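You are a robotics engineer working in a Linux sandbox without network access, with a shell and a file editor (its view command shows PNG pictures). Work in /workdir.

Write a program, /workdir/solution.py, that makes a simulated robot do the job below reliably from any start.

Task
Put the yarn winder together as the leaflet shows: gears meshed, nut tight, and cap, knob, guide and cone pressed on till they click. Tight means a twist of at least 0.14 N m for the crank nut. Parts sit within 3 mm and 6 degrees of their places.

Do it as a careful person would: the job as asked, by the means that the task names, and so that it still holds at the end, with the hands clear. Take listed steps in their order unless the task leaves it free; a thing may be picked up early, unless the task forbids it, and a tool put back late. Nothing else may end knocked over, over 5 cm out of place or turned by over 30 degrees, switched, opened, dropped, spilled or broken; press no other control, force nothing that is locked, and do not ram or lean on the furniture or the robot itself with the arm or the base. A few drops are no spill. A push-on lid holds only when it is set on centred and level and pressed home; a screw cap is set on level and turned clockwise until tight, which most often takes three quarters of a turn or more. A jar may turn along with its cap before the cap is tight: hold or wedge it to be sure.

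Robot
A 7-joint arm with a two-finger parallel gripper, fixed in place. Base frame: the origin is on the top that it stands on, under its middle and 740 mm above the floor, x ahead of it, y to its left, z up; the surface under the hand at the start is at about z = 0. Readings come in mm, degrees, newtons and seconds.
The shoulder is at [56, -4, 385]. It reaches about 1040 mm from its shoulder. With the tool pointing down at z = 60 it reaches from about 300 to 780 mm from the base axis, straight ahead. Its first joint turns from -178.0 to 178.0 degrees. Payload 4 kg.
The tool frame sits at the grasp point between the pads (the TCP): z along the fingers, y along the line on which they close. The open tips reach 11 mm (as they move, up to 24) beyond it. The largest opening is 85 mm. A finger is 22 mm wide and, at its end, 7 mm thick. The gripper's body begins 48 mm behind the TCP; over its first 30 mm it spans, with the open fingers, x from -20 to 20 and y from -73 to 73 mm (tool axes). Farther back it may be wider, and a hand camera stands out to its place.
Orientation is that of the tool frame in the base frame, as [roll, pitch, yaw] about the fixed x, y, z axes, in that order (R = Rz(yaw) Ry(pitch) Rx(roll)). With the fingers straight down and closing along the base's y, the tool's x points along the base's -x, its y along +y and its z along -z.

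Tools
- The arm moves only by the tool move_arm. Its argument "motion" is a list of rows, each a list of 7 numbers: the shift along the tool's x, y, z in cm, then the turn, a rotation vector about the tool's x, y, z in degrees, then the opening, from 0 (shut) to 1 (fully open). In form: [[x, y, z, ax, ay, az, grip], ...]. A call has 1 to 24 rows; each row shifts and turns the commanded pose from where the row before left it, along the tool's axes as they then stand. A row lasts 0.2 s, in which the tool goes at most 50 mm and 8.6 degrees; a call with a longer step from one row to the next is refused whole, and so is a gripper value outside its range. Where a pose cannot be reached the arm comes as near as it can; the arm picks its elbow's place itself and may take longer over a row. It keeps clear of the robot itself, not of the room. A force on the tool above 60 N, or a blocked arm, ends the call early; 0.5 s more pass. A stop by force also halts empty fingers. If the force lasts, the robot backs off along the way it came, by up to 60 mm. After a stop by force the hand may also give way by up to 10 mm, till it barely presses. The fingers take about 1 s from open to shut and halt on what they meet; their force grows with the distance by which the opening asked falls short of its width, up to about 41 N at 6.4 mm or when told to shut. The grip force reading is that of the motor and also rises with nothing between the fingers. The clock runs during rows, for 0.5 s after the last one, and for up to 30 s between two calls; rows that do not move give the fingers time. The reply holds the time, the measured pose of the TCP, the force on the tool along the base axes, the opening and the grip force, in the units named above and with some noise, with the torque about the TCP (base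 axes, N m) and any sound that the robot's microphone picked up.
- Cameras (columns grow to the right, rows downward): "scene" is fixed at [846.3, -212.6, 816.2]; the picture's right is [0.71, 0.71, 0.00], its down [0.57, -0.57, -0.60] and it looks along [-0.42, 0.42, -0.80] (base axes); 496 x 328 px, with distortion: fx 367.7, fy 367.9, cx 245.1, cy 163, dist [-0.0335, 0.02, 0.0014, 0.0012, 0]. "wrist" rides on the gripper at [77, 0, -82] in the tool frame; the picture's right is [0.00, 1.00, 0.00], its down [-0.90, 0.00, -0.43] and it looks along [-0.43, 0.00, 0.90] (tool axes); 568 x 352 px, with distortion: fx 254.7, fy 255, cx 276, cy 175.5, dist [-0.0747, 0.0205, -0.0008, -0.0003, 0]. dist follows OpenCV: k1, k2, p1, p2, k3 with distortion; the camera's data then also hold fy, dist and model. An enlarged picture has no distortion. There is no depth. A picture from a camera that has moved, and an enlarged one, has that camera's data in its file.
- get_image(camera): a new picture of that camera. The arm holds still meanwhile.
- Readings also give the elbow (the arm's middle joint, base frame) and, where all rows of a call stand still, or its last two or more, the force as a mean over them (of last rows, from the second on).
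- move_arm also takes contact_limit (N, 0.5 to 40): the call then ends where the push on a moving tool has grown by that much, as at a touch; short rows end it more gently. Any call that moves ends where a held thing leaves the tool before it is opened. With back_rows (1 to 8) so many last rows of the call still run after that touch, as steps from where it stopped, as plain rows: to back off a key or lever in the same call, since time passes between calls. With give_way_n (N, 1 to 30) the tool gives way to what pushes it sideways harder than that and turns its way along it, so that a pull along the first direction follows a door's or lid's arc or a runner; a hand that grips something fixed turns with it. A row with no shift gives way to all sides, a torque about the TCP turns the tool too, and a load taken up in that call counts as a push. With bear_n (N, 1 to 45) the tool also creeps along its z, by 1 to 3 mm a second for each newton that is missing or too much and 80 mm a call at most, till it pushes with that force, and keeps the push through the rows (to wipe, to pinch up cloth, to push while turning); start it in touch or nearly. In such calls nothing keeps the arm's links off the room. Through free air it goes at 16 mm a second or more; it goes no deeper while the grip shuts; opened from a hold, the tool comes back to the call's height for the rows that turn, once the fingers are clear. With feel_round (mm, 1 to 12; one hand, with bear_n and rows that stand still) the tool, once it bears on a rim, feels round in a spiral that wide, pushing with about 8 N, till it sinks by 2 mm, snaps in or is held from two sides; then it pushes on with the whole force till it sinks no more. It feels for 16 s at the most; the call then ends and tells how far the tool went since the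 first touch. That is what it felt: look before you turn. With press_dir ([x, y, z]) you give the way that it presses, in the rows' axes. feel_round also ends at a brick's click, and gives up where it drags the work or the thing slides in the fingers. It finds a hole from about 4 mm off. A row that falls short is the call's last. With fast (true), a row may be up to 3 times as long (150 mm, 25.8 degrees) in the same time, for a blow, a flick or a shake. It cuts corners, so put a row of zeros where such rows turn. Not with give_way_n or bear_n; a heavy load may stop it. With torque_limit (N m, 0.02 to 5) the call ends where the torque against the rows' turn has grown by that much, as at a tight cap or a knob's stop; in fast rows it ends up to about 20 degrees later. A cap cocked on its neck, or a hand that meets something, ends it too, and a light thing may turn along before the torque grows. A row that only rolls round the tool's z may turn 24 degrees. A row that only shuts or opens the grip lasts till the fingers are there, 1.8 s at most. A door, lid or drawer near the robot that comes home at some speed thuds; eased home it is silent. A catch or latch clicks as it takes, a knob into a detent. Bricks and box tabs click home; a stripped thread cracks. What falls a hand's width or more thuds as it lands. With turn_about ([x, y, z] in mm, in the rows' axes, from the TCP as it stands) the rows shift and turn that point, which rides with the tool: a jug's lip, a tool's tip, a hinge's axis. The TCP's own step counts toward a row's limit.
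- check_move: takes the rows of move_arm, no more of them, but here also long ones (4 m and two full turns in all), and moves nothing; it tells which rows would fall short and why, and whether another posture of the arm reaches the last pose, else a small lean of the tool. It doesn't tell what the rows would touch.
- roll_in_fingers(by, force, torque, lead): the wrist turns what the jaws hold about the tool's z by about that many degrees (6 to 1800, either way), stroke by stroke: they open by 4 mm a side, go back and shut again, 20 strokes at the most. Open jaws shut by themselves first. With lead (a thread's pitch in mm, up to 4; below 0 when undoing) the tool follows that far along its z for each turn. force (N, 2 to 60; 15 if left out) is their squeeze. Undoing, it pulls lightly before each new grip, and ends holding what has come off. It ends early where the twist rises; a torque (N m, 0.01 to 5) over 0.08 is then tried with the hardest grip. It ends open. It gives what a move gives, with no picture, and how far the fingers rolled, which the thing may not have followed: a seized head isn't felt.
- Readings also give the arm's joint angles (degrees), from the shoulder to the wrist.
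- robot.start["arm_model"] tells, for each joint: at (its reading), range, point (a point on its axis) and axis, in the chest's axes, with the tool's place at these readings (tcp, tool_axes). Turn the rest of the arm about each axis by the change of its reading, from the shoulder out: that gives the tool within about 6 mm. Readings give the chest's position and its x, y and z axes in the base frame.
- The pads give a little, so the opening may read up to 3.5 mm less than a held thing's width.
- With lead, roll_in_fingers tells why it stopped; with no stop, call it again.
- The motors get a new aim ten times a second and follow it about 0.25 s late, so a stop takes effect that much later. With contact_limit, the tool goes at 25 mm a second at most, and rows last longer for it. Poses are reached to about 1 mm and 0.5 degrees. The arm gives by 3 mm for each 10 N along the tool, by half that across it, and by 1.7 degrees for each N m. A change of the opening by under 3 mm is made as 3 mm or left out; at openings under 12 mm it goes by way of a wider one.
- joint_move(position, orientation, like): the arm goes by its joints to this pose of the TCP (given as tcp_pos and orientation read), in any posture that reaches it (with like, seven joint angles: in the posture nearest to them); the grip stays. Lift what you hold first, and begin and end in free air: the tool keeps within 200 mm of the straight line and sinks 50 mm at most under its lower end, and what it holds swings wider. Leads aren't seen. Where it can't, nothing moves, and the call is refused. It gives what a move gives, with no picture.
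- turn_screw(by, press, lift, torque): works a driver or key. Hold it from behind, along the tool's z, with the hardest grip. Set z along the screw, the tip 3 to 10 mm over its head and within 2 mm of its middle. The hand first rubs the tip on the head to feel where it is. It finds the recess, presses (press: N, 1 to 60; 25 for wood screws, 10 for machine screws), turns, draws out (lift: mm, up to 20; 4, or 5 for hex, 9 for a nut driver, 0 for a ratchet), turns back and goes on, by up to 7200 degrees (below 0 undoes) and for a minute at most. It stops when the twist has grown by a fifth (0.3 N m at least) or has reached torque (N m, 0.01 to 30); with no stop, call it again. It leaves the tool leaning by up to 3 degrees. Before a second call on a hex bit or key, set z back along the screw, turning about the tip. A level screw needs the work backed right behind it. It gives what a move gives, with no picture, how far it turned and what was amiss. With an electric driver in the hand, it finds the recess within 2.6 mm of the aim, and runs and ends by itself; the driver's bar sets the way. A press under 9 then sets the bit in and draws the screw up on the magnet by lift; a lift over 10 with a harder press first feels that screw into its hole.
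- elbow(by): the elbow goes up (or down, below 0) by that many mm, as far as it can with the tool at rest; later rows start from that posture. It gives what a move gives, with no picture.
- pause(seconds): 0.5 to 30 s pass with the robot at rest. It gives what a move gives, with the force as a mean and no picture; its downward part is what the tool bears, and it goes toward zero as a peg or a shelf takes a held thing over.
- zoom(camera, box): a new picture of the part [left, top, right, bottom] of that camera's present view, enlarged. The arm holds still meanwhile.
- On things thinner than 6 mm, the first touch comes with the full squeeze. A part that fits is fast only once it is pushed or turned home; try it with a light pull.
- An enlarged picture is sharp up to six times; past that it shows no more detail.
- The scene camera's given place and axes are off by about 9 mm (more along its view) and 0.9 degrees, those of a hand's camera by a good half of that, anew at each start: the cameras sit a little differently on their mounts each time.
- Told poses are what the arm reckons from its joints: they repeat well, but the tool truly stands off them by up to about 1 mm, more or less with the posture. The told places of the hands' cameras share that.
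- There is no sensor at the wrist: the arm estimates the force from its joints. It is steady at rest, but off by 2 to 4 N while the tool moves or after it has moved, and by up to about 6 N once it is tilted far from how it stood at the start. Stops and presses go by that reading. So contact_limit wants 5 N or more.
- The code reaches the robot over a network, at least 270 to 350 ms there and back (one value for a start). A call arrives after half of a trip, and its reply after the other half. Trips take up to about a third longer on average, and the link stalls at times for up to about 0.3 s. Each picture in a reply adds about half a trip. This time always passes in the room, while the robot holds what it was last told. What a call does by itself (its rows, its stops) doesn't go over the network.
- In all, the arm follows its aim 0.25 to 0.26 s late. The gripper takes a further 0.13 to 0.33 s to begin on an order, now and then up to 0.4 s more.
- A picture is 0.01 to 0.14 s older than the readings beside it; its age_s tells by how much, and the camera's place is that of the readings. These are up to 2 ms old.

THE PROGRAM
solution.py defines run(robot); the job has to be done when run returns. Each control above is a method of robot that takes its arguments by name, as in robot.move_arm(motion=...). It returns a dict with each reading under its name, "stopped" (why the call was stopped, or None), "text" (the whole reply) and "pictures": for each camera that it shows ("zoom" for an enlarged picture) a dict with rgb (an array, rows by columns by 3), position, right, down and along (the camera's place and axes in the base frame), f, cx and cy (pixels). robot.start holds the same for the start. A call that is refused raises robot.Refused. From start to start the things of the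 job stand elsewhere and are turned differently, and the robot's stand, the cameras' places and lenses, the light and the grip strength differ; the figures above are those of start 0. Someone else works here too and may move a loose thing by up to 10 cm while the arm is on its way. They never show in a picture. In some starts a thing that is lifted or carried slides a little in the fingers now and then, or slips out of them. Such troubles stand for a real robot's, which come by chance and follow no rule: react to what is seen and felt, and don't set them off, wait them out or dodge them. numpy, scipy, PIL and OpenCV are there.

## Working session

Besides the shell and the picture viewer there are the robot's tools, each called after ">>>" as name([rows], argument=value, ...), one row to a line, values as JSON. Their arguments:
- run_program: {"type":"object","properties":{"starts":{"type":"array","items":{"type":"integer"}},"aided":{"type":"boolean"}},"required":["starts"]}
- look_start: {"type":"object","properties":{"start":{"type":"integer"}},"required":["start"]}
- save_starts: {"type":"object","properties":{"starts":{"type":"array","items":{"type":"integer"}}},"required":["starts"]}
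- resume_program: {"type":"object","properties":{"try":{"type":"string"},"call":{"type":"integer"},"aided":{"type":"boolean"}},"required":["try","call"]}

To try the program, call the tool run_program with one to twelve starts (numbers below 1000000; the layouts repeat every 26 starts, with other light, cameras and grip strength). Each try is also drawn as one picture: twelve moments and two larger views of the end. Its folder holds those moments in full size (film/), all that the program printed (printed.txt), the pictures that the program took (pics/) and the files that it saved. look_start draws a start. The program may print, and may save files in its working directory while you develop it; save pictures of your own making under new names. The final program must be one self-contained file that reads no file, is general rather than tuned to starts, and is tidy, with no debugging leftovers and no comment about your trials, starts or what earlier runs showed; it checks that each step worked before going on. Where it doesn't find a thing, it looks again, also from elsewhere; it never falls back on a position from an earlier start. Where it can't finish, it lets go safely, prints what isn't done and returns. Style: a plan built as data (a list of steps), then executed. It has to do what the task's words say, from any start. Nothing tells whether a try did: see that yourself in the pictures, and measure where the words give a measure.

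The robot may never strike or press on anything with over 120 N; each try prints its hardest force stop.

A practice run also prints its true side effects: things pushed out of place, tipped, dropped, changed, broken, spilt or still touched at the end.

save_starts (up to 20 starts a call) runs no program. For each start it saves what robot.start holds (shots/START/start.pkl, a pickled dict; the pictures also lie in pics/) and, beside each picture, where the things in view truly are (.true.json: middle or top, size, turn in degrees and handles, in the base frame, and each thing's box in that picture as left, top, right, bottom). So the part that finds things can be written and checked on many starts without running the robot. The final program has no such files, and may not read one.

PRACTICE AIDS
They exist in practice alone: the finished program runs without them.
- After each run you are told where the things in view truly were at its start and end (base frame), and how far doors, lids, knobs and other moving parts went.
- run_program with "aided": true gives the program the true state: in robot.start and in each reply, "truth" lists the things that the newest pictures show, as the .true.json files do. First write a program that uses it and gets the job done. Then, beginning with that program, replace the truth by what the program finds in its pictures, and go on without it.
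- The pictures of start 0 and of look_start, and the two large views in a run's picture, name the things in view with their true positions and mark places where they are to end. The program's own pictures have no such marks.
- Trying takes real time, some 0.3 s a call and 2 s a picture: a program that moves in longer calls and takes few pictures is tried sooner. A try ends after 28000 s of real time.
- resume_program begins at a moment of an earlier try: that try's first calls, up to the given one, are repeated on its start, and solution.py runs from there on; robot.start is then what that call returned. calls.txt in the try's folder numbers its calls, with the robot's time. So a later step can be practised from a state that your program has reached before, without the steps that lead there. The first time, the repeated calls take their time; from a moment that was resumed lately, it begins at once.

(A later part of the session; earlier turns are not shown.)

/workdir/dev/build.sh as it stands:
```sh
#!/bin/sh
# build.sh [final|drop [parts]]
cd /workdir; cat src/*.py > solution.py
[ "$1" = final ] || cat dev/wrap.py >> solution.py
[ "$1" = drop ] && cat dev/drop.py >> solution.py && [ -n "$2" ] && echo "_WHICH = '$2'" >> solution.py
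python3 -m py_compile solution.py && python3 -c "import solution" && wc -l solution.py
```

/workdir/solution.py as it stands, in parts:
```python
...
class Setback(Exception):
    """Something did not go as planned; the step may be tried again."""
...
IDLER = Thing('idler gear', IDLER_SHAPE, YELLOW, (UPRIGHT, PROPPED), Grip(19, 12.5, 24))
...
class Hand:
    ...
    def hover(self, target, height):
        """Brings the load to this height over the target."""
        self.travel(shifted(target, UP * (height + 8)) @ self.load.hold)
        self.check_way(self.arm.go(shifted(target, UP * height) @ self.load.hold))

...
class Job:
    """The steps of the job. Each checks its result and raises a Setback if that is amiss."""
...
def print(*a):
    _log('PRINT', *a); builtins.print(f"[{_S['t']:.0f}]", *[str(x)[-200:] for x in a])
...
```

```bash
cd /workdir && for t in 030_start125 030_start99 031_start151 037_start229 030_start129 037_start207 030_start85; do echo == $t; grep -E "winding|===== press on the cone" runs/$t/log.txt | cut -c1-190; done
```

```text
== 030_start125
[  44.2 #28] recognise winding cone [480.6 151.4  34.4] none
[  44.2 #29] recognise winding cone [559.7 170.   34.4] s=0.36 sup=46 at [501.3 120.   33.6] tilt 101.1 err [ 4.3  1.  -3.4] ttilt 100
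[  64.7 #42] recognise winding cone [ 131.9 -262.5   34.4] s=0.04 sup=-39 at [  46.1 -332.    47.1] tilt 67.5 err [-450.9 -451.    10.1] ttilt 100
[  64.7 #43] recognise winding cone [  57.5 -341.5   34.4] s=0.00 sup=-61 at [ -28.5 -411.1   32.1] tilt 105.8 err [-525.5 -530.1   -4.9] ttilt 100
[  64.7 #45] look for winding cone [522.5 174.7  34.4] 340
[  75.8 #50] recognise winding cone [476.  146.8  34.4] s=0.65 sup=137 at [497.9 118.5  38.5] tilt 98.3 err [ 0.9 -0.5  1.5] ttilt 100
[  84.2 #55] inspect winding cone
[  84.2 #55] look for winding cone [497.9 118.5  38.5] 230.0
[  97.9 #59] recognise winding cone [497.9 118.5  38.5] s=0.60 sup=117 at [497.6 118.7  38.4] tilt 98.4 err [ 0.6 -0.3  1.4] ttilt 100
[  97.9 #60] TAKE winding cone cost 145 width 35 tilts 26 35 to [426.3 456.2  50.1] hold [11.9 -9.3 46.8]
[ 112.5 #65] measure winding cone s=0.47 sup=65 at [497.6 118.6  38.4] tilt 97.4 err [ 0.6 -0.4  1.4] ttilt 100 moved [-0.07, -0.1, -0.0] [-1.  -0.3 -0.1]
[ 709.5 #286] ===== press on the cone cpu 38
[ 709.5 #286] inspect winding cone
[ 709.5 #286] look for winding cone [455.8 411.5  31. ] 230.0
[ 719.7 #292] recognise winding cone [455.8 411.5  31. ] s=0.64 sup=134 at [452.  410.1  31.6] tilt 109.9 err [1.  0.1 1.6] ttilt 110
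[ 719.7 #293] TAKE winding cone cost 53 width 35 tilts 53 62 to [470.3  52.3  58. ] hold [ 14.3 -11.8  51.1]
[ 731.7 #298] measure winding cone s=0.57 sup=92 at [451.1 408.7  30.9] tilt 110.4 err [ 0.1 -1.3  0.9] ttilt 110 moved [-0.85, -1.43, -0.75] [ 1.1 -0.5 -0.4]
== 030_start99
[  47.3 #30] recognise winding cone [560.  170.8  34.4] s=0.51 sup=97 at [497.  118.4  38.7] tilt 101.3 err [ 0.  -0.6  1.7] ttilt 100
[  83.2 #52] inspect winding cone
[  83.2 #52] look for winding cone [497.  118.4  38.7] 230.0
[  90.8 #55] recognise winding cone [497.  118.4  38.7] s=0.58 sup=113 at [497.8 119.5  38.8] tilt 99.1 err [0.8 0.5 1.8] ttilt 100
[  90.8 #56] TAKE winding cone cost 145 width 35 tilts 26 35 to [426.3 456.2  50.1] hold [11.9 -9.3 46.8]
[ 105.9 #61] measure winding cone s=0.45 sup=61 at [497.6 118.9  39.1] tilt 98.2 err [ 0.6 -0.1  2.1] ttilt 100 moved [-0.17, -0.52, 0.27] [-1.3 -0.  -0. ]
[ 740.5 #290] ===== press on the cone cpu 42
[ 740.5 #290] inspect winding cone
[ 740.5 #290] look for winding cone [456.1 411.5  31.3] 230.0
[ 751.3 #296] recognise winding cone [456.1 411.5  31.3] s=0.64 sup=135 at [453.4 411.6  31.6] tilt 111.4 err [1.4 0.6 1.6] ttilt 110
[ 751.3 #297] TAKE winding cone cost 49 width 35 tilts 53 62 to [470.5  53.2  58. ] hold [13.4 -7.9 51.5]
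[ 763.5 #302] measure winding cone s=0.54 sup=84 at [453.2 409.2  31. ] tilt 111.4 err [ 1.2 -1.8  1. ] ttilt 110 moved [-0.15, -2.36, -0.62] [ 0.5 -0.5 -0.3]
== 031_start151
[  55.8 #30] recognise winding cone [517.7 174.9  34.4] s=0.54 sup=107 at [496.4 118.   37.3] tilt 100.5 err [-0.6 -1.   0.3] ttilt 100
[ 111.7 #59] inspect winding cone
[ 111.7 #59] look for winding cone [496.4 118.   37.3] 230.0
[ 117.7 #62] recognise winding cone [496.4 118.   37.3] s=0.62 sup=122 at [496.7 118.8  37.8] tilt 100.5 err [-0.3 -0.2  0.8] ttilt 100
[ 117.7 #63] TAKE winding cone cost 150 width 35 tilts 25 35 to [426.3 456.2  50.1] hold [11.9 -9.3 46.8]
[ 136.6 #67] measure winding cone s=0.51 sup=78 at [497.4 118.1  37.5] tilt 100.3 err [ 0.4 -0.9  0.5] ttilt 100 moved [0.67, -0.71, -0.33] [ 0.1 -0.4 -0.1]
[ 747.2 #284] ===== press on the cone cpu 81
[ 747.2 #284] inspect winding cone
[ 747.2 #284] look for winding cone [456.  412.3  30.1] 230.0
[ 758.0 #290] recognise winding cone [456.  412.3  30.1] s=0.67 sup=144 at [454.2 412.8  30.7] tilt 112.7 err [ 0.2 -0.2  0.7] ttilt 110
[ 758.0 #291] TAKE winding cone cost 54 width 35 tilts 53 62 to [469.8  52.8  58. ] hold [ 14.3 -11.8  51.1]
[ 773.3 #296] measure winding cone s=0.54 sup=85 at [453.8 411.   30.2] tilt 112.4 err [-0.2 -2.   0.2] ttilt 110 moved [-0.44, -1.82, -0.5] [ 0.1 -0.6 -0.2]
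== 037_start229
[  65.9 #29] recognise winding cone [559.3 170.8  34.4] s=0.48 sup=88 at [495.3 118.2  40. ] tilt 102.3 err [-1.7 -0.8  3. ] ttilt 100
[ 111.5 #56] inspect winding cone
[ 111.5 #56] look for winding cone [495.3 118.2  40. ] 230.0
[ 120.1 #60] recognise winding cone [495.3 118.2  40. ] s=0.60 sup=116 at [496.5 119.2  38.8] tilt 100.3 err [-0.5  0.2  1.8] ttilt 100
[ 120.1 #61] TAKE winding cone cost 145 width 35 tilts 25 35 to [426.3 456.2  50.1] hold [ 13.  -13.9  46.3]
[ 135.9 #66] measure winding cone s=0.51 sup=79 at [497.2 118.4  38.5] tilt 100.3 err [ 0.2 -0.6  1.5] ttilt 100 moved [0.64, -0.79, -0.3] [ 0.2 -0.3 -0.1]
[ 819.9 #314] ===== press on the cone cpu 71
[ 819.9 #314] inspect winding cone
[ 819.9 #314] look for winding cone [455.5 411.9  31.7] 230.0
[ 831.7 #319] recognise winding cone [455.5 411.9  31.7] s=0.66 sup=146 at [452.1 411.8  31.8] tilt 111.3 err [-0.9 -0.2  1.8] ttilt 110
[ 831.7 #320] TAKE winding cone cost 52 width 35 tilts 53 62 to [469.7  53.3  58. ] hold [13.4 -7.9 51.5]
[ 847.0 #325] measure winding cone s=0.53 sup=81 at [453.5 410.4  31.4] tilt 111.6 err [ 0.5 -1.6  1.4] ttilt 110 moved [1.41, -1.35, -0.41] [ 0.6 -0.2 -0.3]
== 030_start129
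[  50.2 #31] recognise winding cone [408.1 375.2  34.4] none
[  50.2 #32] recognise winding cone [649.9 240.3  34.4] s=0.25 sup=25 at [695.5 237.3  32.6] tilt 114.7 err [  2.5  -8.7 -11.4] ttilt 83
[  50.2 #37] look for winding cone [ 594.1 -145.6   34.4] 340
[  74.0 #44] recognise winding cone [ 780.1 -113.1   34.4] s=0.10 sup=-40 at [ 821.9 -187.8   49.8] tilt 89.3 err [ 128.9 -433.8    5.8] ttilt 83
[  74.0 #46] look for winding cone [-66.2 412.4  34.4] 340
[  87.6 #52] recognise winding cone [ 64.  663.5  34.4] s=0.04 sup=-44 at [  3.6 701.9  48.1] tilt 76.6 err [-689.4  455.9    4.1] ttilt 83
[  87.6 #53] recognise winding cone [-149.9  403.1   34.4] s=0.21 sup=-2 at [-72.6 389.6  37.7] tilt 100.4 err [-765.6  143.6   -6.3] ttilt 83
[  87.6 #58] look for winding cone [747.6 263.6  34.4] 340
[ 102.4 #64] recognise winding cone [673.2 221.7  34.4] s=0.67 sup=150 at [694.6 244.2  50. ] tilt 79.6 err [ 1.6 -1.8  6. ] ttilt 83
[ 637.0 #256] inspect winding cone
[ 637.0 #256] look for winding cone [694.6 244.2  50. ] 230.0
[ 643.7 #259] recognise winding cone [694.6 244.2  50. ] s=0.60 sup=124 at [694.3 244.9  45.2] tilt 82.8 err [ 1.3 -1.1  1.2] ttilt 83
[ 643.7 #260] TAKE winding cone cost 118 width 35 tilts 13 1 to [642.1  74.1  43.6] hold [  7.3 -12.4  61.3]
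[ 656.5 #264] measure winding cone s=0.58 sup=92 at [694.5 246.4  45. ] tilt 82.8 err [1.5 0.4 1. ] ttilt 83 moved [0.17, 1.53, -0.24] [0.3 0.3 0. ]
[ 739.0 #304] ===== press on the cone cpu 46
[ 739.0 #304] inspect winding cone
[ 739.0 #304] look for winding cone [616.5 124.1  36.7] 230.0
[ 750.2 #309] recognise winding cone [616.5 124.1  36.7] s=0.63 sup=123 at [618.7 123.4  36.9] tilt 94.9 err [0.7 0.4 0.9] ttilt 94
[ 750.2 #310] TAKE winding cone cost 37 width 35 tilts 44 54 to [380.5 295.6  58. ] hold [ 6.4 -7.8 51.9]
[ 761.7 #314] measure winding cone s=0.55 sup=86 at [617.7 124.7  37. ] tilt 95.2 err [-0.3  1.7  1. ] ttilt 94 moved [-0.92, 1.25, 0.05] [-0.3 -0.1 -0.1]
== 037_start207
[  53.7 #29] recognise winding cone [400.  394.8  34.4] none
[  68.6 #39] recognise winding cone [674.4 222.7  34.4] s=0.33 sup=37 at [709.4 255.7  24.3] tilt 89.3 err [ 16.4   9.7 -19.7] ttilt 83
[  68.6 #40] recognise winding cone [744.1 259.9  34.4] s=0.64 sup=104 at [695.3 247.8  46.6] tilt 82.7 err [2.3 1.8 2.6] ttilt 83
[ 600.4 #227] recognise winding cone [730.2 139.   34.4] s=0.65 sup=140 at [763.9 117.4  39. ] tilt 87.6 err [-1.1  1.4  1. ] ttilt 88
[ 722.1 #281] ===== press on the cone cpu 48
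[ 722.1 #281] inspect winding cone
[ 722.1 #281] look for winding cone [763.9 117.4  39. ] 230.0
[ 732.0 #286] recognise winding cone [763.9 117.4  39. ] s=0.70 sup=146 at [765.9 116.7  39.4] tilt 88.0 err [0.9 0.7 1.4] ttilt 88
[ 732.0 #287] TAKE winding cone cost 37 width 35 tilts 53 36 to [381.7 296.9  58. ] hold [ 1.6  6.1 56.2]
[ 748.2 #293] measure winding cone s=0.54 sup=84 at [766.  117.4  39.2] tilt 87.6 err [1.  1.4 1.2] ttilt 88 moved [0.07, 0.74, -0.18] [0.3 0.2 0.1]
== 030_start85
[  48.5 #29] recognise winding cone [541.1 -20.2  34.4] none
[  48.5 #30] recognise winding cone [392.3 128.7  34.4] none
[  67.5 #41] recognise winding cone [ 94.7 240.3  34.4] s=0.13 sup=-28 at [  4.7 239.4  37.6] tilt 95.5 err [-337.3  433.4   -5.4] ttilt 113
[  80.9 #50] recognise winding cone [ 378.4 -201.5   34.4] s=0.72 sup=151 at [ 342.1 -192.4   44.3] tilt 116.6 err [0.1 1.6 1.3] ttilt 113
[ 729.6 #278] ===== press on the cone cpu 35
[ 729.6 #278] inspect winding cone
[ 729.6 #278] look for winding cone [ 342.1 -192.4   44.3] 230.0
[ 741.5 #283] recognise winding cone [ 342.1 -192.4   44.3] s=0.61 sup=114 at [ 342.2 -194.2   43.8] tilt 112.1 err [ 0.2 -0.2  0.8] ttilt 113
[ 741.5 #284] TAKE winding cone cost 120 width 35 tilts 11 1 to [592.7 246.   45.6] hold [ 10.5 -13.9  60. ]
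[ 755.4 #287] measure winding cone s=0.63 sup=103 at [ 343.5 -193.5   43.5] tilt 112.4 err [1.5 0.5 0.5] ttilt 113 moved [1.28, 0.66, -0.26] [ 0.4  0.4 -0.3]
[ 784.3 #302] inspect winding cone
[ 784.3 #302] look for winding cone [551.5 284.2  34.5] 230.0
[ 795.7 #306] recognise winding cone [551.5 284.2  34.5] s=0.70 sup=143 at [553.1 283.3  33.8] tilt 100.6 err [0.1 0.3 0.8] ttilt 102
[ 795.7 #307] TAKE winding cone cost 45 width 35 tilts 35 68 to [469.9  53.2  58. ] hold [ 7.3 -9.3 48.7]
[ 808.2 #312] measure winding cone s=0.57 sup=93 at [552.7 283.1  33.7] tilt 100.7 err [-0.3  0.1  0.7] ttilt 102 moved [-0.47, -0.21, -0.07] [-0.1  0.  -0. ]
```

```bash
cd /workdir && dev/build.sh && cat >> solution.py <<'E'
_LIMIT, _STEP_LIMIT = 2000, 1200
_thread = Job.thread
def _failing_thread(self, seat, target):
    if seat.part is IDLER:
        self.hand.hover(target, seat.entry + 7)
        raise Setback('forced for the test')
    return _thread(self, seat, target)
Job.thread = _failing_thread
E
python3 -c "import solution"
```

```text
2146 solution.py
```

>>> run_program(starts=[231,236], aided=true)

```text
start 231: the program ran to its end; ended at 399 s after 208 calls; force stops 0; side effects: none; picture: runs/039_start231/film.png
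truly, at the start (base frame, mm): small gear middle [629.0, -42.0, 27.0], turned 100.0 degrees; idler gear middle [278.0, -170.0, 12.0], turned -77.0 degrees; crank gear middle [314.0, 123.0, 13.0], turned 173.0 degrees; crank nut middle [707.0, -380.0, 8.0], turned 129.0 degrees; axle cap middle [798.0, -116.0, 8.0], turned -23.0 degrees; crank knob middle [696.0, -101.0, 9.0], turned -11.0 degrees; yarn guide middle [721.0, -265.0, 69.0], turned -45.0 degrees; winding cone middle [543.0, -257.0, 39.0], turned 4.0 degrees; leaflet middle [667.0, 144.0, 133.0], turned -45.0 degrees; peg block middle [685.0, -231.0, 17.0], turned -45.0 degrees
truly, at the end (base frame, mm): small gear middle [442.0, -25.0, 45.0], turned 84.0 degrees; idler gear middle [391.0, -243.0, 12.0], turned -48.0 degrees; crank gear middle [314.0, 123.0, 13.0], turned 173.0 degrees; crank nut middle [707.0, -380.0, 8.0], turned 129.0 degrees; axle cap middle [798.0, -116.0, 8.0], turned -23.0 degrees; crank knob middle [696.0, -101.0, 9.0], turned -11.0 degrees; yarn guide middle [721.0, -265.0, 69.0], turned -45.0 degrees; winding cone middle [543.0, -257.0, 39.0], turned 4.0 degrees; peg block middle [685.0, -231.0, 17.0], turned -45.0 degrees; leaflet middle [667.0, 144.0, 133.0], turned -45.0 degrees
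[177] mesh the idler gear: forced for the test
[213] mesh the idler gear: forced for the test
[256] mesh the idler gear: forced for the test
[296] mesh the idler gear: forced for the test
[337] mesh the idler gear: forced for the test
[379] mesh the idler gear: forced for the test
[379] Not done: mesh the idler gear, mesh the crank gear, put on the nut, tighten the nut, press on the cap, press on the knob, press in the guide, press on the cone
END 399

start 236: the program ran to its end; ended at 533 s after 267 calls; force stops 0; side effects: none; picture: runs/039_start236/film.png
truly, at the start (base frame, mm): small gear middle [363.0, 397.0, 27.0], turned -113.0 degrees; idler gear middle [272.0, 315.0, 12.0], turned 7.0 degrees; crank gear middle [417.0, 155.0, 13.0], turned -2.0 degrees; crank nut middle [579.0, 426.0, 8.0], turned -56.0 degrees; axle cap middle [530.0, 215.0, 8.0], turned 129.0 degrees; crank knob middle [648.0, 414.0, 9.0], turned 29.0 degrees; yarn guide middle [851.0, 259.0, 69.0], turned 27.0 degrees; winding cone middle [602.0, 369.0, 30.0], turned 106.0 degrees; peg block middle [807.0, 236.0, 17.0], turned 27.0 degrees
truly, at the end (base frame, mm): small gear middle [480.0, 295.0, 45.0], turned -126.0 degrees; idler gear middle [281.0, 348.0, 12.0], turned -180.0 degrees; crank gear middle [417.0, 155.0, 13.0], turned -2.0 degrees; crank nut middle [579.0, 426.0, 8.0], turned -56.0 degrees; axle cap middle [530.0, 215.0, 8.0], turned 129.0 degrees; crank knob middle [648.0, 414.0, 9.0], turned 29.0 degrees; yarn guide middle [851.0, 259.0, 69.0], turned 27.0 degrees; winding cone middle [614.0, 95.0, 33.0], turned 29.0 degrees; leaflet middle [520.0, 573.0, 133.0], turned 0.0 degrees
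[220] put on the small gear: the small gear is not where it was seen
[292] mesh the idler gear: forced for the test
[334] mesh the idler gear: forced for the test
[387] mesh the idler gear: forced for the test
[428] mesh the idler gear: the idler gear slipped out of the fingers
[463] mesh the idler gear: forced for the test
[512] mesh the idler gear: forced for the test
[512] Not done: mesh the idler gear, mesh the crank gear, put on the nut, tighten the nut, press on the cap, press on the knob, press in the guide, press on the cone
END 533
```

View /workdir/runs/039_start236/film.png

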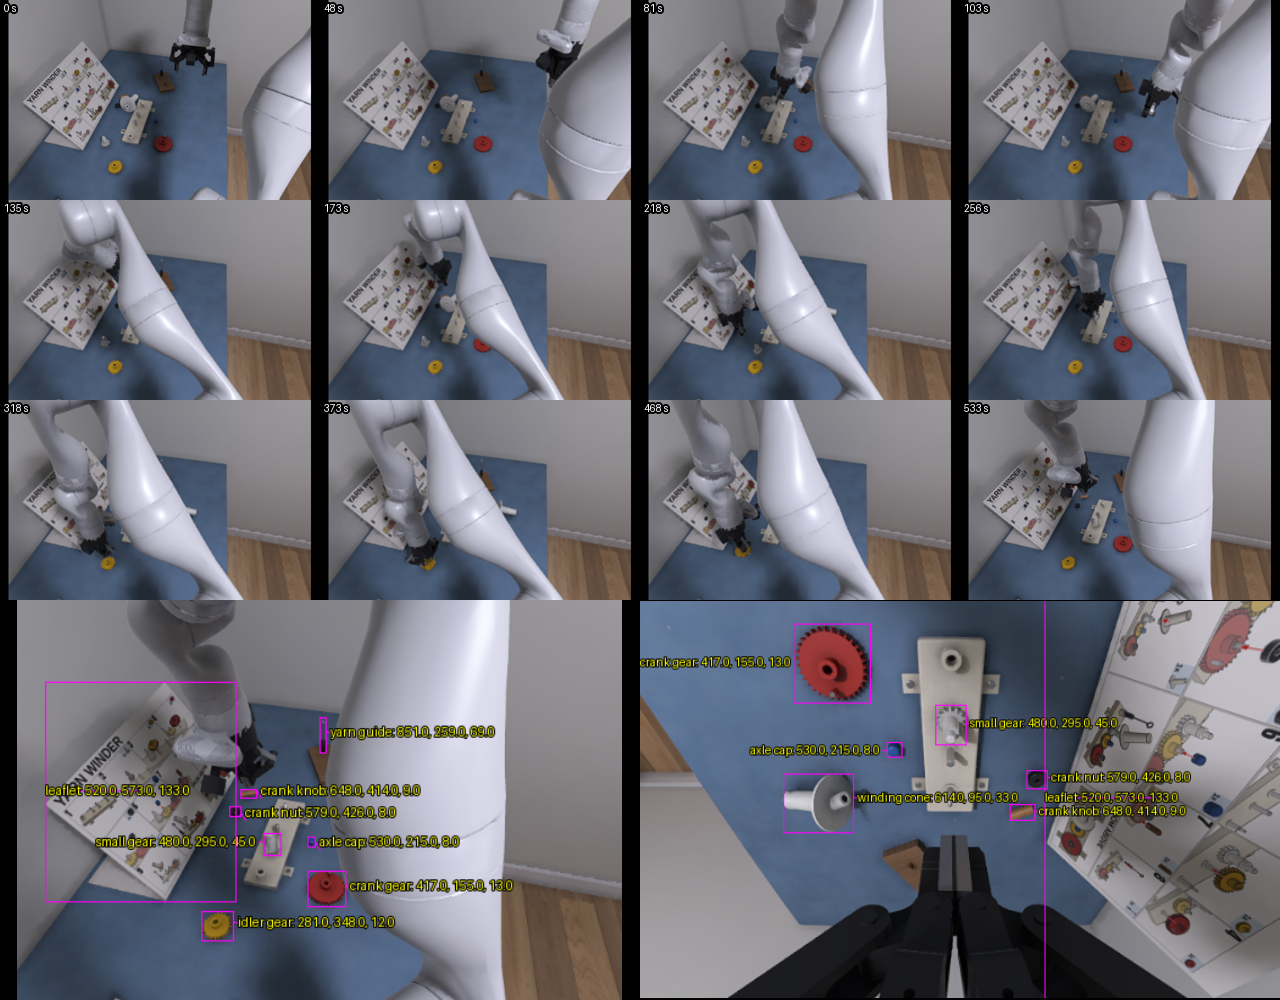

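```bash
cd /workdir && awk '/===== put on the small/,/===== mesh the idler/' runs/039_start236/log.txt | grep -vE "^\[[^]]*\]     (joint|move_)" | cut -c1-200
```

```text
[ 147.0 #72] ===== put on the small gear cpu 71
[ 147.0 #72] inspect winding cone
[ 147.0 #72] look for winding cone [601.4 366.6  32. ] 230.0
[ 159.2 #75] recognise winding cone [601.4 366.6  32. ] s=0.61 sup=117 at [600.9 368.9  30.9] tilt 111.5 err [-1.1 -0.1  0.9] ttilt 110
[ 159.2 #76] TAKE winding cone cost 140 width 35 tilts 15 1 to [590.9 140.5  47.9] hold [ 14.  -14.3  58.6]
[ 179.5 #80] measure winding cone s=0.58 sup=89 at [602.9 368.8  30.6] tilt 111.1 err [ 0.9 -0.2  0.6] ttilt 110 moved [2.0, -0.11, -0.28] [ 0.4 -0.4 -0. ]
[ 201.0 #91] let go at [591.1 140.2  49. ] in base [  66.4 -154.7   49. ]
[ 206.1 #94] inspect small gear
[ 206.1 #94] look for small gear [363.3 398.9  27.1] 230.0
[ 212.2 #98] recognise small gear [363.3 398.9  27.1] s=0.55 sup=51 at [362.6 397.3  27.2] tilt 0.3 err [-0.4  0.3  0.2] ttilt 0
[ 212.2 #99] TAKE small gear cost 2 width 19 tilts 0 0 to [480.1 295.5  18. ] hold [ 0.   0.  42.2]
[ 219.7 #102] measure small gear s=0.00 sup=-34 at [362.5 397.3  27.2] tilt 0.3 err [21.5 65.3  0.2] ttilt 0 moved [-0.09, 0.03, 0.0] [ 0.  0. -0.]
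[ 219.7 #102] PRINT put on the small gear: the small gear is not where it was seen
[ 219.7 #102] inspect small gear
[ 219.7 #102] look for small gear [362.6 397.3  27.2] 230.0
[ 227.8 #105] recognise small gear [362.6 397.3  27.2] s=0.00 sup=-34 at [362.6 397.3  27.2] tilt 0.3 err [21.6 65.3  0.2] ttilt 0
[ 227.8 #107] recognise small gear [337.  326.1   5. ] s=0.63 sup=64 at [340.8 332.1  27.1] tilt 0.1 err [-0.2  0.1  0.1] ttilt 0
[ 227.8 #107] look for small gear [340.8 332.1  27.1] 230.0
[ 236.0 #110] recognise small gear [340.8 332.1  27.1] s=0.55 sup=52 at [340.8 332.7  27.2] tilt 0.2 err [-0.2  0.7  0.2] ttilt 0
[ 236.0 #111] TAKE small gear cost 2 width 19 tilts 0 0 to [480.1 295.5  18. ] hold [ 0.   0.  42.2]
[ 242.3 #114] measure small gear s=0.57 sup=54 at [341.  332.4  27.3] tilt 0.3 err [0.  0.4 0.3] ttilt 0 moved [0.23, -0.27, 0.05] [0. 0. 0.]
[ 261.0 #124] threaded 0.4 off [0.4 0.1]
[ 261.0 #124] let go at [480.6 295.6  18.4] in base [-45.    0.1  18.4]
[ 266.3 #128] SEEN small gear 0.0 [480.0, 295.0, 45.0]
[ 266.3 #128] ===== mesh the idler gear cpu 87
```

```bash
cd /workdir && dev/build.sh final && awk 'length > 120 {print FILENAME": "FNR}' solution.py; python3 - <<'E'
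import ast,re,collections
s=open('solution.py').read(); t=ast.parse(s)
defs=set()
for n in ast.walk(t):
    if isinstance(n,(ast.FunctionDef,ast.ClassDef)): defs.add(n.name)
    if isinstance(n,ast.Attribute) and isinstance(n.ctx,ast.Store): defs.add(n.attr)
    if isinstance(n,ast.Name) and isinstance(n.ctx,ast.Store): defs.add(n.id)
    if isinstance(n,ast.arg): defs.add(n.arg)
    if isinstance(n,ast.alias): defs.add(n.asname or n.name)
words=collections.Counter(re.findall(r'\w+',s))
print('used once:',[d for d in defs if words[d]<2])
print([l for l in s.split('\n') if re.search(r'truth|open\(|pickle|print\(|trial|\bstart \d|debug|TODO|sleep',l)])
print([l.strip() for l in s.split('\n') if '#' in l])
E
python3 -m pyflakes solution.py 2>&1 | head; cp solution.py /tmp/final_v1.py; md5sum solution.py
```

```text
2040 solution.py
used once: ['run']
["                print(f'{step.title}: {setback}')", "            print('Not done:', ', '.join(step.title for step in PLAN[done:]))"]
['# ------------------------------------------------------------------------------------- geometry', '# --------------------------------------------------------------------------------------- shapes', "# The base's frame lies on the table under the idler's axle; its x points to the crank's axle.", "# The leaflet's frame lies under the middle of its lower edge; it leans back towards +y.", '# ------------------------------------------------------------------------------------------ arm', '# --------------------------------------------------------------------------------------- vision', '# --------------------------------------------------------------------------------------- things', '# ---------------------------------------------------------------------------------------- world', '# -------------------------------------------------------------------------------------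 planning', '# ----------------------------------------------------------------------------------------- hand', '# ------------------------------------------------------------------------------------------ job']
python3.13: No module named pyflakes
fd21962509a9fe8dfb3e25a41488d3e6  solution.py
```

>>> run_program(starts=[1000,1001,1002,1003,1004,1005,1006,1007,1008,1009,1010,1011])

```text
start 1000: the program ran to its end; ended at 783 s after 288 calls; force stops 0; side effects: none; picture: runs/040_start1000/film.png
truly, at the start (base frame, mm): small gear middle [200.0, 221.0, 27.0], turned 152.0 degrees; idler gear middle [295.0, 400.0, 12.0], turned -98.0 degrees; crank gear middle [505.0, 123.0, 13.0], turned 86.0 degrees; crank nut middle [581.0, 341.0, 8.0], turned -68.0 degrees; axle cap middle [757.0, 117.0, 8.0], turned 133.0 degrees; crank knob middle [823.0, 165.0, 9.0], turned -131.0 degrees; yarn guide middle [851.0, 306.0, 69.0], turned -2.0 degrees; winding cone middle [689.0, 107.0, 39.0], turned -178.0 degrees; flower painting middle [65.0, 355.0, 60.0], turned 0.0 degrees; leaflet middle [568.0, 491.0, 133.0], turned -3.0 degrees; slotted block middle [65.0, 355.0, 10.0], turned 0.0 degrees; ledge peg middle [119.0, 235.0, 25.0], turned 0.0 degrees; peg stand middle [95.0, 235.0, 13.0], turned 0.0 degrees
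truly, at the end (base frame, mm): small gear middle [530.0, 245.0, 45.0], turned 173.0 degrees; idler gear middle [575.0, 244.0, 30.0], turned -121.0 degrees; crank gear middle [643.0, 245.0, 31.0], turned -33.0 degrees; crank nut middle [643.0, 245.0, 50.0], turned -82.0 degrees; axle cap middle [575.0, 245.0, 51.0], turned 132.0 degrees; crank knob middle [667.0, 230.0, 48.0], turned -146.0 degrees; yarn guide middle [455.0, 245.0, 82.0], turned -2.0 degrees; winding cone middle [528.0, 249.0, 114.0], turned -64.0 degrees; leaflet middle [568.0, 491.0, 133.0], turned -3.0 degrees; peg block middle [801.0, 308.0, 17.0], turned -2.0 degrees

start 1001: the program ran to its end; ended at 816 s after 316 calls; force stops 0; side effects: none; picture: runs/040_start1001/film.png
truly, at the start (base frame, mm): small gear middle [349.0, -122.0, 27.0], turned 26.0 degrees; idler gear middle [300.0, -29.0, 12.0], turned -2.0 degrees; crank gear middle [415.0, 56.0, 13.0], turned 169.0 degrees; crank nut middle [650.0, -392.0, 8.0], turned 176.0 degrees; axle cap middle [619.0, -311.0, 8.0], turned 65.0 degrees; crank knob middle [691.0, -160.0, 9.0], turned -114.0 degrees; yarn guide middle [810.0, -348.0, 69.0], turned -47.0 degrees; winding cone middle [473.0, -124.0, 37.0], turned -165.0 degrees
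truly, at the end (base frame, mm): small gear middle [513.0, -95.0, 45.0], turned 26.0 degrees; idler gear middle [544.0, -128.0, 30.0], turned -18.0 degrees; crank gear middle [593.0, -175.0, 31.0], turned -78.0 degrees; crank nut middle [593.0, -176.0, 50.0], turned 160.0 degrees; axle cap middle [545.0, -128.0, 51.0], turned 47.0 degrees; crank knob middle [598.0, -203.0, 48.0], turned -105.0 degrees; yarn guide middle [460.0, -42.0, 82.0], turned -45.0 degrees; winding cone middle [517.0, -98.0, 114.0], turned 152.0 degrees; leaflet middle [738.0, 73.0, 133.0], turned -45.0 degrees; peg block middle [777.0, -312.0, 17.0], turned -46.0 degrees
mesh the crank gear: the fingers did not close on the crank gear

start 1002: the program ran to its end; ended at 866 s after 334 calls; force stops 0; side effects: none; picture: runs/040_start1002/film.png
truly, at the start (base frame, mm): small gear middle [182.0, 364.0, 27.0], turned 27.0 degrees; idler gear middle [457.0, 174.0, 12.0], turned -73.0 degrees; crank gear middle [184.0, 223.0, 13.0], turned -151.0 degrees; crank nut middle [716.0, 143.0, 8.0], turned 123.0 degrees; axle cap middle [283.0, 171.0, 8.0], turned 102.0 degrees; crank knob middle [546.0, 197.0, 9.0], turned 25.0 degrees; yarn guide middle [788.0, 319.0, 69.0], turned 6.0 degrees; winding cone middle [548.0, 318.0, 28.0], turned -179.0 degrees; leaflet middle [345.0, 552.0, 133.0], turned 1.0 degrees
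truly, at the end (base frame, mm): small gear middle [380.0, 295.0, 45.0], turned 1.0 degrees; idler gear middle [426.0, 295.0, 30.0], turned -44.0 degrees; crank gear middle [493.0, 295.0, 31.0], turned -41.0 degrees; crank nut middle [493.0, 295.0, 50.0], turned -177.0 degrees; axle cap middle [425.0, 295.0, 51.0], turned 102.0 degrees; crank knob middle [514.0, 277.0, 48.0], turned -55.0 degrees; yarn guide middle [305.0, 295.0, 82.0], turned 0.0 degrees; winding cone middle [376.0, 293.0, 114.0], turned 33.0 degrees; leaflet middle [345.0, 552.0, 133.0], turned 1.0 degrees; peg block middle [739.0, 314.0, 17.0], turned 6.0 degrees

start 1003: the program ran to its end; ended at 817 s after 291 calls; force stops 0; side effects: none; picture: runs/040_start1003/film.png
truly, at the start (base frame, mm): small gear middle [201.0, 451.0, 27.0], turned 102.0 degrees; idler gear middle [261.0, 337.0, 12.0], turned -66.0 degrees; crank gear middle [361.0, 121.0, 13.0], turned -29.0 degrees; crank nut middle [564.0, 180.0, 8.0], turned -130.0 degrees; axle cap middle [659.0, 391.0, 8.0], turned 147.0 degrees; crank knob middle [667.0, 229.0, 9.0], turned -60.0 degrees; yarn guide middle [858.0, 374.0, 69.0], turned 24.0 degrees; winding cone middle [688.0, 347.0, 33.0], turned 164.0 degrees; leaflet middle [571.0, 543.0, 133.0], turned -1.0 degrees
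truly, at the end (base frame, mm): small gear middle [480.0, 295.0, 45.0], turned 105.0 degrees; idler gear middle [525.0, 295.0, 30.0], turned -109.0 degrees; crank gear middle [593.0, 295.0, 31.0], turned -41.0 degrees; crank nut middle [593.0, 295.0, 50.0], turned -117.0 degrees; axle cap middle [525.0, 295.0, 51.0], turned -155.0 degrees; crank knob middle [614.0, 277.0, 48.0], turned -76.0 degrees; yarn guide middle [405.0, 295.0, 82.0], turned 0.0 degrees; winding cone middle [480.0, 299.0, 114.0], turned -94.0 degrees; leaflet middle [571.0, 543.0, 133.0], turned -1.0 degrees; peg block middle [813.0, 354.0, 17.0], turned 24.0 degrees

start 1004: the program ran to its end; ended at 945 s after 361 calls; force stops 0; side effects: none; picture: runs/040_start1004/film.png
truly, at the start (base frame, mm): small gear middle [196.0, 367.0, 27.0], turned -177.0 degrees; idler gear middle [280.0, 415.0, 12.0], turned -166.0 degrees; crank gear middle [227.0, 176.0, 13.0], turned -24.0 degrees; crank nut middle [380.0, 188.0, 8.0], turned 136.0 degrees; axle cap middle [554.0, 205.0, 8.0], turned 95.0 degrees; crank knob middle [509.0, 180.0, 9.0], turned 42.0 degrees; yarn guide middle [754.0, 352.0, 69.0], turned 0.0 degrees; winding cone middle [791.0, 95.0, 36.0], turned 90.0 degrees; flower painting middle [-35.0, 405.0, 60.0], turned 0.0 degrees; ledge peg middle [19.0, 285.0, 25.0], turned 0.0 degrees; ledge peg middle [-29.0, 285.0, 25.0], turned 0.0 degrees; peg stand middle [-5.0, 285.0, 13.0], turned 0.0 degrees; slotted block middle [-35.0, 405.0, 10.0], turned 0.0 degrees; leaflet middle [470.0, 574.0, 133.0], turned 0.0 degrees
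truly, at the end (base frame, mm): small gear middle [430.0, 295.0, 45.0], turned 179.0 degrees; idler gear middle [476.0, 294.0, 30.0], turned -140.0 degrees; crank gear middle [543.0, 295.0, 31.0], turned -42.0 degrees; crank nut middle [543.0, 295.0, 50.0], turned 107.0 degrees; axle cap middle [476.0, 295.0, 51.0], turned 116.0 degrees; crank knob middle [564.0, 276.0, 48.0], turned -58.0 degrees; yarn guide middle [355.0, 295.0, 82.0], turned 6.0 degrees; winding cone middle [435.0, 296.0, 114.0], turned -166.0 degrees; peg block middle [705.0, 351.0, 17.0], turned 0.0 degrees; leaflet middle [470.0, 574.0, 133.0], turned 0.0 degrees
mesh the idler gear: the idler gear slipped out of the fingers
mesh the crank gear: the crank gear is not where it was seen
press on the cap: the axle cap slipped out of the fingers

start 1005: the program ran to its end; ended at 824 s after 307 calls; force stops 0; side effects: none; picture: runs/040_start1005/film.png
truly, at the start (base frame, mm): small gear middle [557.0, 43.0, 27.0], turned 92.0 degrees; idler gear middle [277.0, -85.0, 12.0], turned 78.0 degrees; crank gear middle [413.0, -164.0, 13.0], turned 33.0 degrees; crank nut middle [625.0, -82.0, 8.0], turned -32.0 degrees; axle cap middle [623.0, -305.0, 8.0], turned 102.0 degrees; crank knob middle [601.0, -147.0, 9.0], turned -51.0 degrees; yarn guide middle [766.0, -247.0, 69.0], turned -29.0 degrees; winding cone middle [467.0, -200.0, 39.0], turned 105.0 degrees
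truly, at the end (base frame, mm): small gear middle [442.0, -24.0, 45.0], turned 78.0 degrees; idler gear middle [474.0, -57.0, 30.0], turned 29.0 degrees; crank gear middle [522.0, -105.0, 31.0], turned -88.0 degrees; crank nut middle [522.0, -105.0, 50.0], turned -31.0 degrees; axle cap middle [474.0, -57.0, 51.0], turned 95.0 degrees; crank knob middle [523.0, -133.0, 48.0], turned 105.0 degrees; yarn guide middle [389.0, 29.0, 82.0], turned -45.0 degrees; winding cone middle [439.0, -28.0, 114.0], turned 46.0 degrees; leaflet middle [667.0, 144.0, 133.0], turned -45.0 degrees; peg block middle [723.0, -223.0, 17.0], turned -29.0 degrees
press on the cap: the fingers did not close on the axle cap

start 1006: the program ran to its end; ended at 852 s after 315 calls; force stops 0; side effects: none; picture: runs/040_start1006/film.png
truly, at the start (base frame, mm): small gear middle [228.0, 308.0, 27.0], turned 111.0 degrees; idler gear middle [464.0, 187.0, 12.0], turned 64.0 degrees; crank gear middle [353.0, 162.0, 13.0], turned 107.0 degrees; crank nut middle [681.0, 144.0, 8.0], turned -178.0 degrees; axle cap middle [589.0, 142.0, 8.0], turned -176.0 degrees; crank knob middle [514.0, 61.0, 9.0], turned -99.0 degrees; yarn guide middle [811.0, 359.0, 69.0], turned 10.0 degrees; winding cone middle [653.0, 270.0, 41.0], turned 54.0 degrees; flower painting middle [15.0, 405.0, 60.0], turned 0.0 degrees; ledge peg middle [69.0, 285.0, 25.0], turned 0.0 degrees; slotted block middle [15.0, 405.0, 10.0], turned 0.0 degrees; peg stand middle [45.0, 285.0, 13.0], turned 0.0 degrees; brass nut middle [75.0, 200.0, 8.0], turned 180.0 degrees; brass nut middle [15.0, 200.0, 8.0], turned 180.0 degrees
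truly, at the end (base frame, mm): small gear middle [480.0, 295.0, 45.0], turned 73.0 degrees; idler gear middle [526.0, 294.0, 30.0], turned 90.0 degrees; crank gear middle [593.0, 295.0, 31.0], turned -43.0 degrees; crank nut middle [593.0, 295.0, 50.0], turned -164.0 degrees; axle cap middle [526.0, 295.0, 51.0], turned -141.0 degrees; crank knob middle [614.0, 276.0, 48.0], turned -88.0 degrees; yarn guide middle [405.0, 295.0, 82.0], turned 0.0 degrees; winding cone middle [485.0, 296.0, 114.0], turned -165.0 degrees; leaflet middle [594.0, 537.0, 133.0], turned 0.0 degrees; peg block middle [762.0, 350.0, 17.0], turned 10.0 degrees

start 1007: the program ran to its end; ended at 813 s after 314 calls; force stops 0; side effects: none; picture: runs/040_start1007/film.png
truly, at the start (base frame, mm): small gear middle [353.0, 305.0, 27.0], turned -100.0 degrees; idler gear middle [154.0, 239.0, 12.0], turned -27.0 degrees; crank gear middle [435.0, 58.0, 13.0], turned -113.0 degrees; crank nut middle [590.0, 75.0, 8.0], turned -180.0 degrees; axle cap middle [575.0, 332.0, 8.0], turned -163.0 degrees; crank knob middle [484.0, 168.0, 9.0], turned 173.0 degrees; yarn guide middle [872.0, 310.0, 69.0], turned -2.0 degrees; winding cone middle [771.0, 189.0, 33.0], turned -138.0 degrees; leaflet middle [519.0, 516.0, 133.0], turned -2.0 degrees; flower painting middle [15.0, 355.0, 60.0], turned 0.0 degrees; slotted block middle [15.0, 355.0, 10.0], turned 0.0 degrees; peg stand middle [45.0, 235.0, 13.0], turned 0.0 degrees
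truly, at the end (base frame, mm): small gear middle [480.0, 245.0, 45.0], turned -130.0 degrees; idler gear middle [526.0, 245.0, 30.0], turned -42.0 degrees; crank gear middle [593.0, 245.0, 31.0], turned -42.0 degrees; crank nut middle [593.0, 245.0, 50.0], turned -180.0 degrees; axle cap middle [525.0, 245.0, 51.0], turned -133.0 degrees; crank knob middle [614.0, 226.0, 48.0], turned 115.0 degrees; yarn guide middle [405.0, 245.0, 82.0], turned 1.0 degrees; winding cone middle [482.0, 248.0, 114.0], turned -120.0 degrees; leaflet middle [519.0, 516.0, 133.0], turned -2.0 degrees; peg block middle [822.0, 311.0, 17.0], turned -2.0 degrees

start 1008: the program ran to its end; ended at 913 s after 342 calls; force stops 0; side effects: none; picture: runs/040_start1008/film.png
truly, at the start (base frame, mm): small gear middle [332.0, 225.0, 27.0], turned -32.0 degrees; idler gear middle [395.0, 358.0, 12.0], turned -113.0 degrees; crank gear middle [189.0, 195.0, 13.0], turned 43.0 degrees; crank nut middle [868.0, 66.0, 8.0], turned -40.0 degrees; axle cap middle [727.0, 26.0, 8.0], turned -171.0 degrees; crank knob middle [436.0, 121.0, 9.0], turned -167.0 degrees; yarn guide middle [847.0, 261.0, 69.0], turned -1.0 degrees; winding cone middle [581.0, 344.0, 38.0], turned 165.0 degrees; leaflet middle [520.0, 524.0, 133.0], turned 0.0 degrees
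truly, at the end (base frame, mm): small gear middle [480.0, 245.0, 45.0], turned -47.0 degrees; idler gear middle [525.0, 245.0, 30.0], turned -157.0 degrees; crank gear middle [593.0, 245.0, 31.0], turned -42.0 degrees; crank nut middle [593.0, 245.0, 50.0], turned -41.0 degrees; axle cap middle [525.0, 245.0, 51.0], turned -107.0 degrees; crank knob middle [614.0, 226.0, 48.0], turned -86.0 degrees; yarn guide middle [405.0, 245.0, 82.0], turned -1.0 degrees; winding cone middle [481.0, 249.0, 114.0], turned -95.0 degrees; leaflet middle [520.0, 524.0, 133.0], turned 0.0 degrees; peg block middle [797.0, 262.0, 17.0], turned -1.0 degrees

start 1009: the program ran to its end; ended at 840 s after 321 calls; force stops 0; side effects: none; picture: runs/040_start1009/film.png
truly, at the start (base frame, mm): small gear middle [584.0, 177.0, 27.0], turned 17.0 degrees; idler gear middle [607.0, 321.0, 12.0], turned 60.0 degrees; crank gear middle [415.0, 248.0, 13.0], turned 20.0 degrees; crank nut middle [468.0, -103.0, 8.0], turned 118.0 degrees; axle cap middle [500.0, -66.0, 8.0], turned -51.0 degrees; crank knob middle [320.0, 110.0, 9.0], turned -92.0 degrees; yarn guide middle [210.0, -232.0, 69.0], turned -101.0 degrees; winding cone middle [497.0, 119.0, 37.0], turned 40.0 degrees; brass nut middle [690.0, 406.0, 8.0], turned 45.0 degrees
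truly, at the end (base frame, mm): small gear middle [470.0, 53.0, 45.0], turned 21.0 degrees; idler gear middle [438.0, 21.0, 30.0], turned 3.0 degrees; crank gear middle [390.0, -27.0, 31.0], turned 179.0 degrees; crank nut middle [390.0, -27.0, 50.0], turned 134.0 degrees; axle cap middle [438.0, 21.0, 51.0], turned -52.0 degrees; crank knob middle [362.0, -27.0, 48.0], turned 149.0 degrees; yarn guide middle [524.0, 106.0, 82.0], turned -136.0 degrees; winding cone middle [466.0, 51.0, 114.0], turned 19.0 degrees; leaflet middle [629.0, -139.0, 133.0], turned -135.0 degrees; peg block middle [219.0, -184.0, 17.0], turned -101.0 degrees

start 1010: the program ran to its end; ended at 852 s after 300 calls; force stops 0; side effects: none; picture: runs/040_start1010/film.png
truly, at the start (base frame, mm): small gear middle [449.0, 222.0, 27.0], turned -70.0 degrees; idler gear middle [164.0, 317.0, 12.0], turned 100.0 degrees; crank gear middle [294.0, 174.0, 13.0], turned -175.0 degrees; crank nut middle [375.0, 176.0, 8.0], turned 81.0 degrees; axle cap middle [667.0, 51.0, 8.0], turned -83.0 degrees; crank knob middle [424.0, 129.0, 9.0], turned -63.0 degrees; yarn guide middle [799.0, 363.0, 69.0], turned 5.0 degrees; winding cone middle [530.0, 345.0, 41.0], turned -133.0 degrees
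truly, at the end (base frame, mm): small gear middle [430.0, 295.0, 45.0], turned -44.0 degrees; idler gear middle [475.0, 295.0, 30.0], turned 99.0 degrees; crank gear middle [543.0, 295.0, 31.0], turned -49.0 degrees; crank nut middle [543.0, 295.0, 50.0], turned 111.0 degrees; axle cap middle [475.0, 295.0, 51.0], turned 107.0 degrees; crank knob middle [562.0, 274.0, 48.0], turned -52.0 degrees; yarn guide middle [355.0, 295.0, 82.0], turned 0.0 degrees; winding cone middle [434.0, 296.0, 114.0], turned -164.0 degrees; leaflet middle [496.0, 551.0, 133.0], turned 0.0 degrees; peg block middle [750.0, 358.0, 17.0], turned 5.0 degrees
mesh the idler gear: the idler gear slipped out of the fingers

start 1011: the program ran to its end; ended at 854 s after 296 calls; force stops 0; side effects: none; picture: runs/040_start1011/film.png
truly, at the start (base frame, mm): small gear middle [629.0, -42.0, 27.0], turned 100.0 degrees; idler gear middle [278.0, -170.0, 12.0], turned -77.0 degrees; crank gear middle [314.0, 123.0, 13.0], turned 173.0 degrees; crank nut middle [707.0, -380.0, 8.0], turned 129.0 degrees; axle cap middle [798.0, -116.0, 8.0], turned -23.0 degrees; crank knob middle [696.0, -101.0, 9.0], turned -11.0 degrees; yarn guide middle [721.0, -265.0, 69.0], turned -45.0 degrees; winding cone middle [543.0, -257.0, 39.0], turned 4.0 degrees; leaflet middle [667.0, 144.0, 133.0], turned -45.0 degrees; peg block middle [685.0, -231.0, 17.0], turned -45.0 degrees
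truly, at the end (base frame, mm): small gear middle [442.0, -25.0, 45.0], turned 100.0 degrees; idler gear middle [474.0, -57.0, 30.0], turned -67.0 degrees; crank gear middle [522.0, -105.0, 31.0], turned -90.0 degrees; crank nut middle [522.0, -105.0, 50.0], turned -168.0 degrees; axle cap middle [474.0, -57.0, 51.0], turned 22.0 degrees; crank knob middle [522.0, -133.0, 48.0], turned -144.0 degrees; yarn guide middle [389.0, 29.0, 82.0], turned -46.0 degrees; winding cone middle [441.0, -20.0, 114.0], turned -80.0 degrees; leaflet middle [667.0, 144.0, 133.0], turned -45.0 degrees; peg block middle [685.0, -231.0, 17.0], turned -45.0 degrees
put on the nut: the crank nut is not where it was seen
```

```bash
cd /workdir && ls runs/040_start1004 runs/040_start1004/film; head -c 1200 runs/040_start1004/calls.txt; echo ...; tail -75 runs/040_start1004/calls.txt | cut -c1-170; cat runs/040_start1004/printed.txt
```

```text
runs/040_start1004:
calls.txt
film
film.png
pics
printed.txt
solution.py

runs/040_start1004/film:
00_0s.png
01_43s.png
02_86s.png
03_110s.png
04_139s.png
05_176s.png
06_242s.png
07_311s.png
08_387s.png
09_596s.png
10_774s.png
11_945s.png
1 1.7 s move_arm
2 5.4 s joint_move
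3 5.7 s zoom
4 9.1 s joint_move
5 9.5 s zoom
6 12.9 s joint_move
7 13.2 s zoom
8 37.2 s joint_move
9 40.3 s joint_move
10 42.1 s joint_move
11 43.4 s move_arm
12 43.8 s zoom
13 45.4 s zoom
14 45.9 s zoom
15 46.5 s zoom
16 54.7 s joint_move
17 55.9 s move_arm
18 56.3 s zoom
19 58.0 s zoom
20 58.5 s zoom
21 59.0 s zoom
22 66.4 s joint_move
23 67.6 s move_arm
24 68.0 s zoom
25 69.4 s zoom
26 69.9 s zoom
27 70.5 s zoom
28 75.2 s zoom
29 75.7 s zoom
30 76.5 s zoom
31 77.2 s zoom
32 77.8 s zoom
33 78.3 s zoom
34 79.0 s zoom
35 80.3 s zoom
36 80.9 s zoom
37 81.8 s zoom
38 85.8 s joint_move
39 87.8 s move_arm
40 88.2 s zoom
41 88.9 s zoom
42 89.8 s zoom
43 92.2 s zoom
44 93.4 s zoom
45 97.5 s joint_move
46 100.7 s joint_move
47 101.9 s move_arm
48 102.3 s zoom
49 103.0 s zoom
50 103.9 s zoom
51 104.8 s zoom
52 106.2 s zoom
53 109.8 s joint_move
54 113.1 s joint_move
55 114.3 s move_arm
56 114.7 s zoom
57 115.3 s zoom
58 116.2 s zoom
59 116.9 s zoom
60 119.2 s zoom
61 119.8 s zoom
62 123.5 s joint_move
63 126.2 s joint_move
64 127.4 s move_arm
65 127.7 s zoom
66 128.5 s zoom
67 131.9 s joint_move
68 133.1 s move_arm
69 133.5 s zoom
70 134.3 s zoom
71 139....
287 765.8 s move_arm
288 767.4 s move_arm
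289 768.7 s move_arm
290 771.4 s joint_move
291 774.1 s joint_move
292 775.3 s move_arm
293 776.6 s move_arm
294 778.7 s move_arm
295 784.3 s move_arm
296 786.0 s move_arm
297 787.6 s move_arm
298 789.2 s move_arm
299 790.9 s move_arm
300 792.8 s move_arm
301 794.5 s move_arm
302 796.6 s move_arm
303 798.5 s move_arm
304 801.9 s joint_move
305 805.0 s joint_move
306 808.2 s joint_move
307 811.0 s joint_move
308 812.9 s move_arm
309 813.3 s zoom
310 816.1 s zoom
311 829.0 s joint_move
312 833.7 s joint_move
313 835.4 s move_arm
314 835.8 s zoom
315 837.3 s move_arm
316 840.1 s move_arm
317 842.2 s move_arm
318 843.7 s move_arm
319 846.8 s joint_move
320 849.7 s joint_move
321 851.0 s move_arm
322 852.2 s move_arm
323 854.9 s move_arm
324 856.3 s move_arm
325 857.8 s move_arm
326 860.0 s move_arm
327 861.6 s move_arm
328 869.2 s joint_move
329 871.1 s move_arm
330 871.4 s zoom
331 873.9 s zoom
332 882.1 s joint_move
333 883.3 s move_arm
334 883.8 s zoom
335 885.2 s move_arm
336 887.7 s move_arm
337 889.7 s move_arm
338 891.3 s move_arm
339 896.4 s joint_move
340 899.5 s joint_move
341 902.5 s joint_move
342 905.3 s joint_move
343 907.6 s joint_move
344 908.9 s move_arm
345 910.1 s move_arm
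346 913.1 s move_arm
347 914.7 s move_arm
348 916.3 s move_arm
349 918.0 s move_arm
350 919.7 s move_arm
351 921.5 s move_arm
352 923.1 s move_arm
353 924.8 s move_arm
354 926.6 s move_arm
355 928.5 s move_arm
356 930.6 s move_arm
357 932.2 s move_arm
358 935.7 s joint_move
359 939.3 s joint_move
360 942.7 s joint_move
361 944.7 s move_arm
mesh the idler gear: the idler gear slipped out of the fingers
mesh the crank gear: the crank gear is not where it was seen
press on the cap: the axle cap slipped out of the fingers
```

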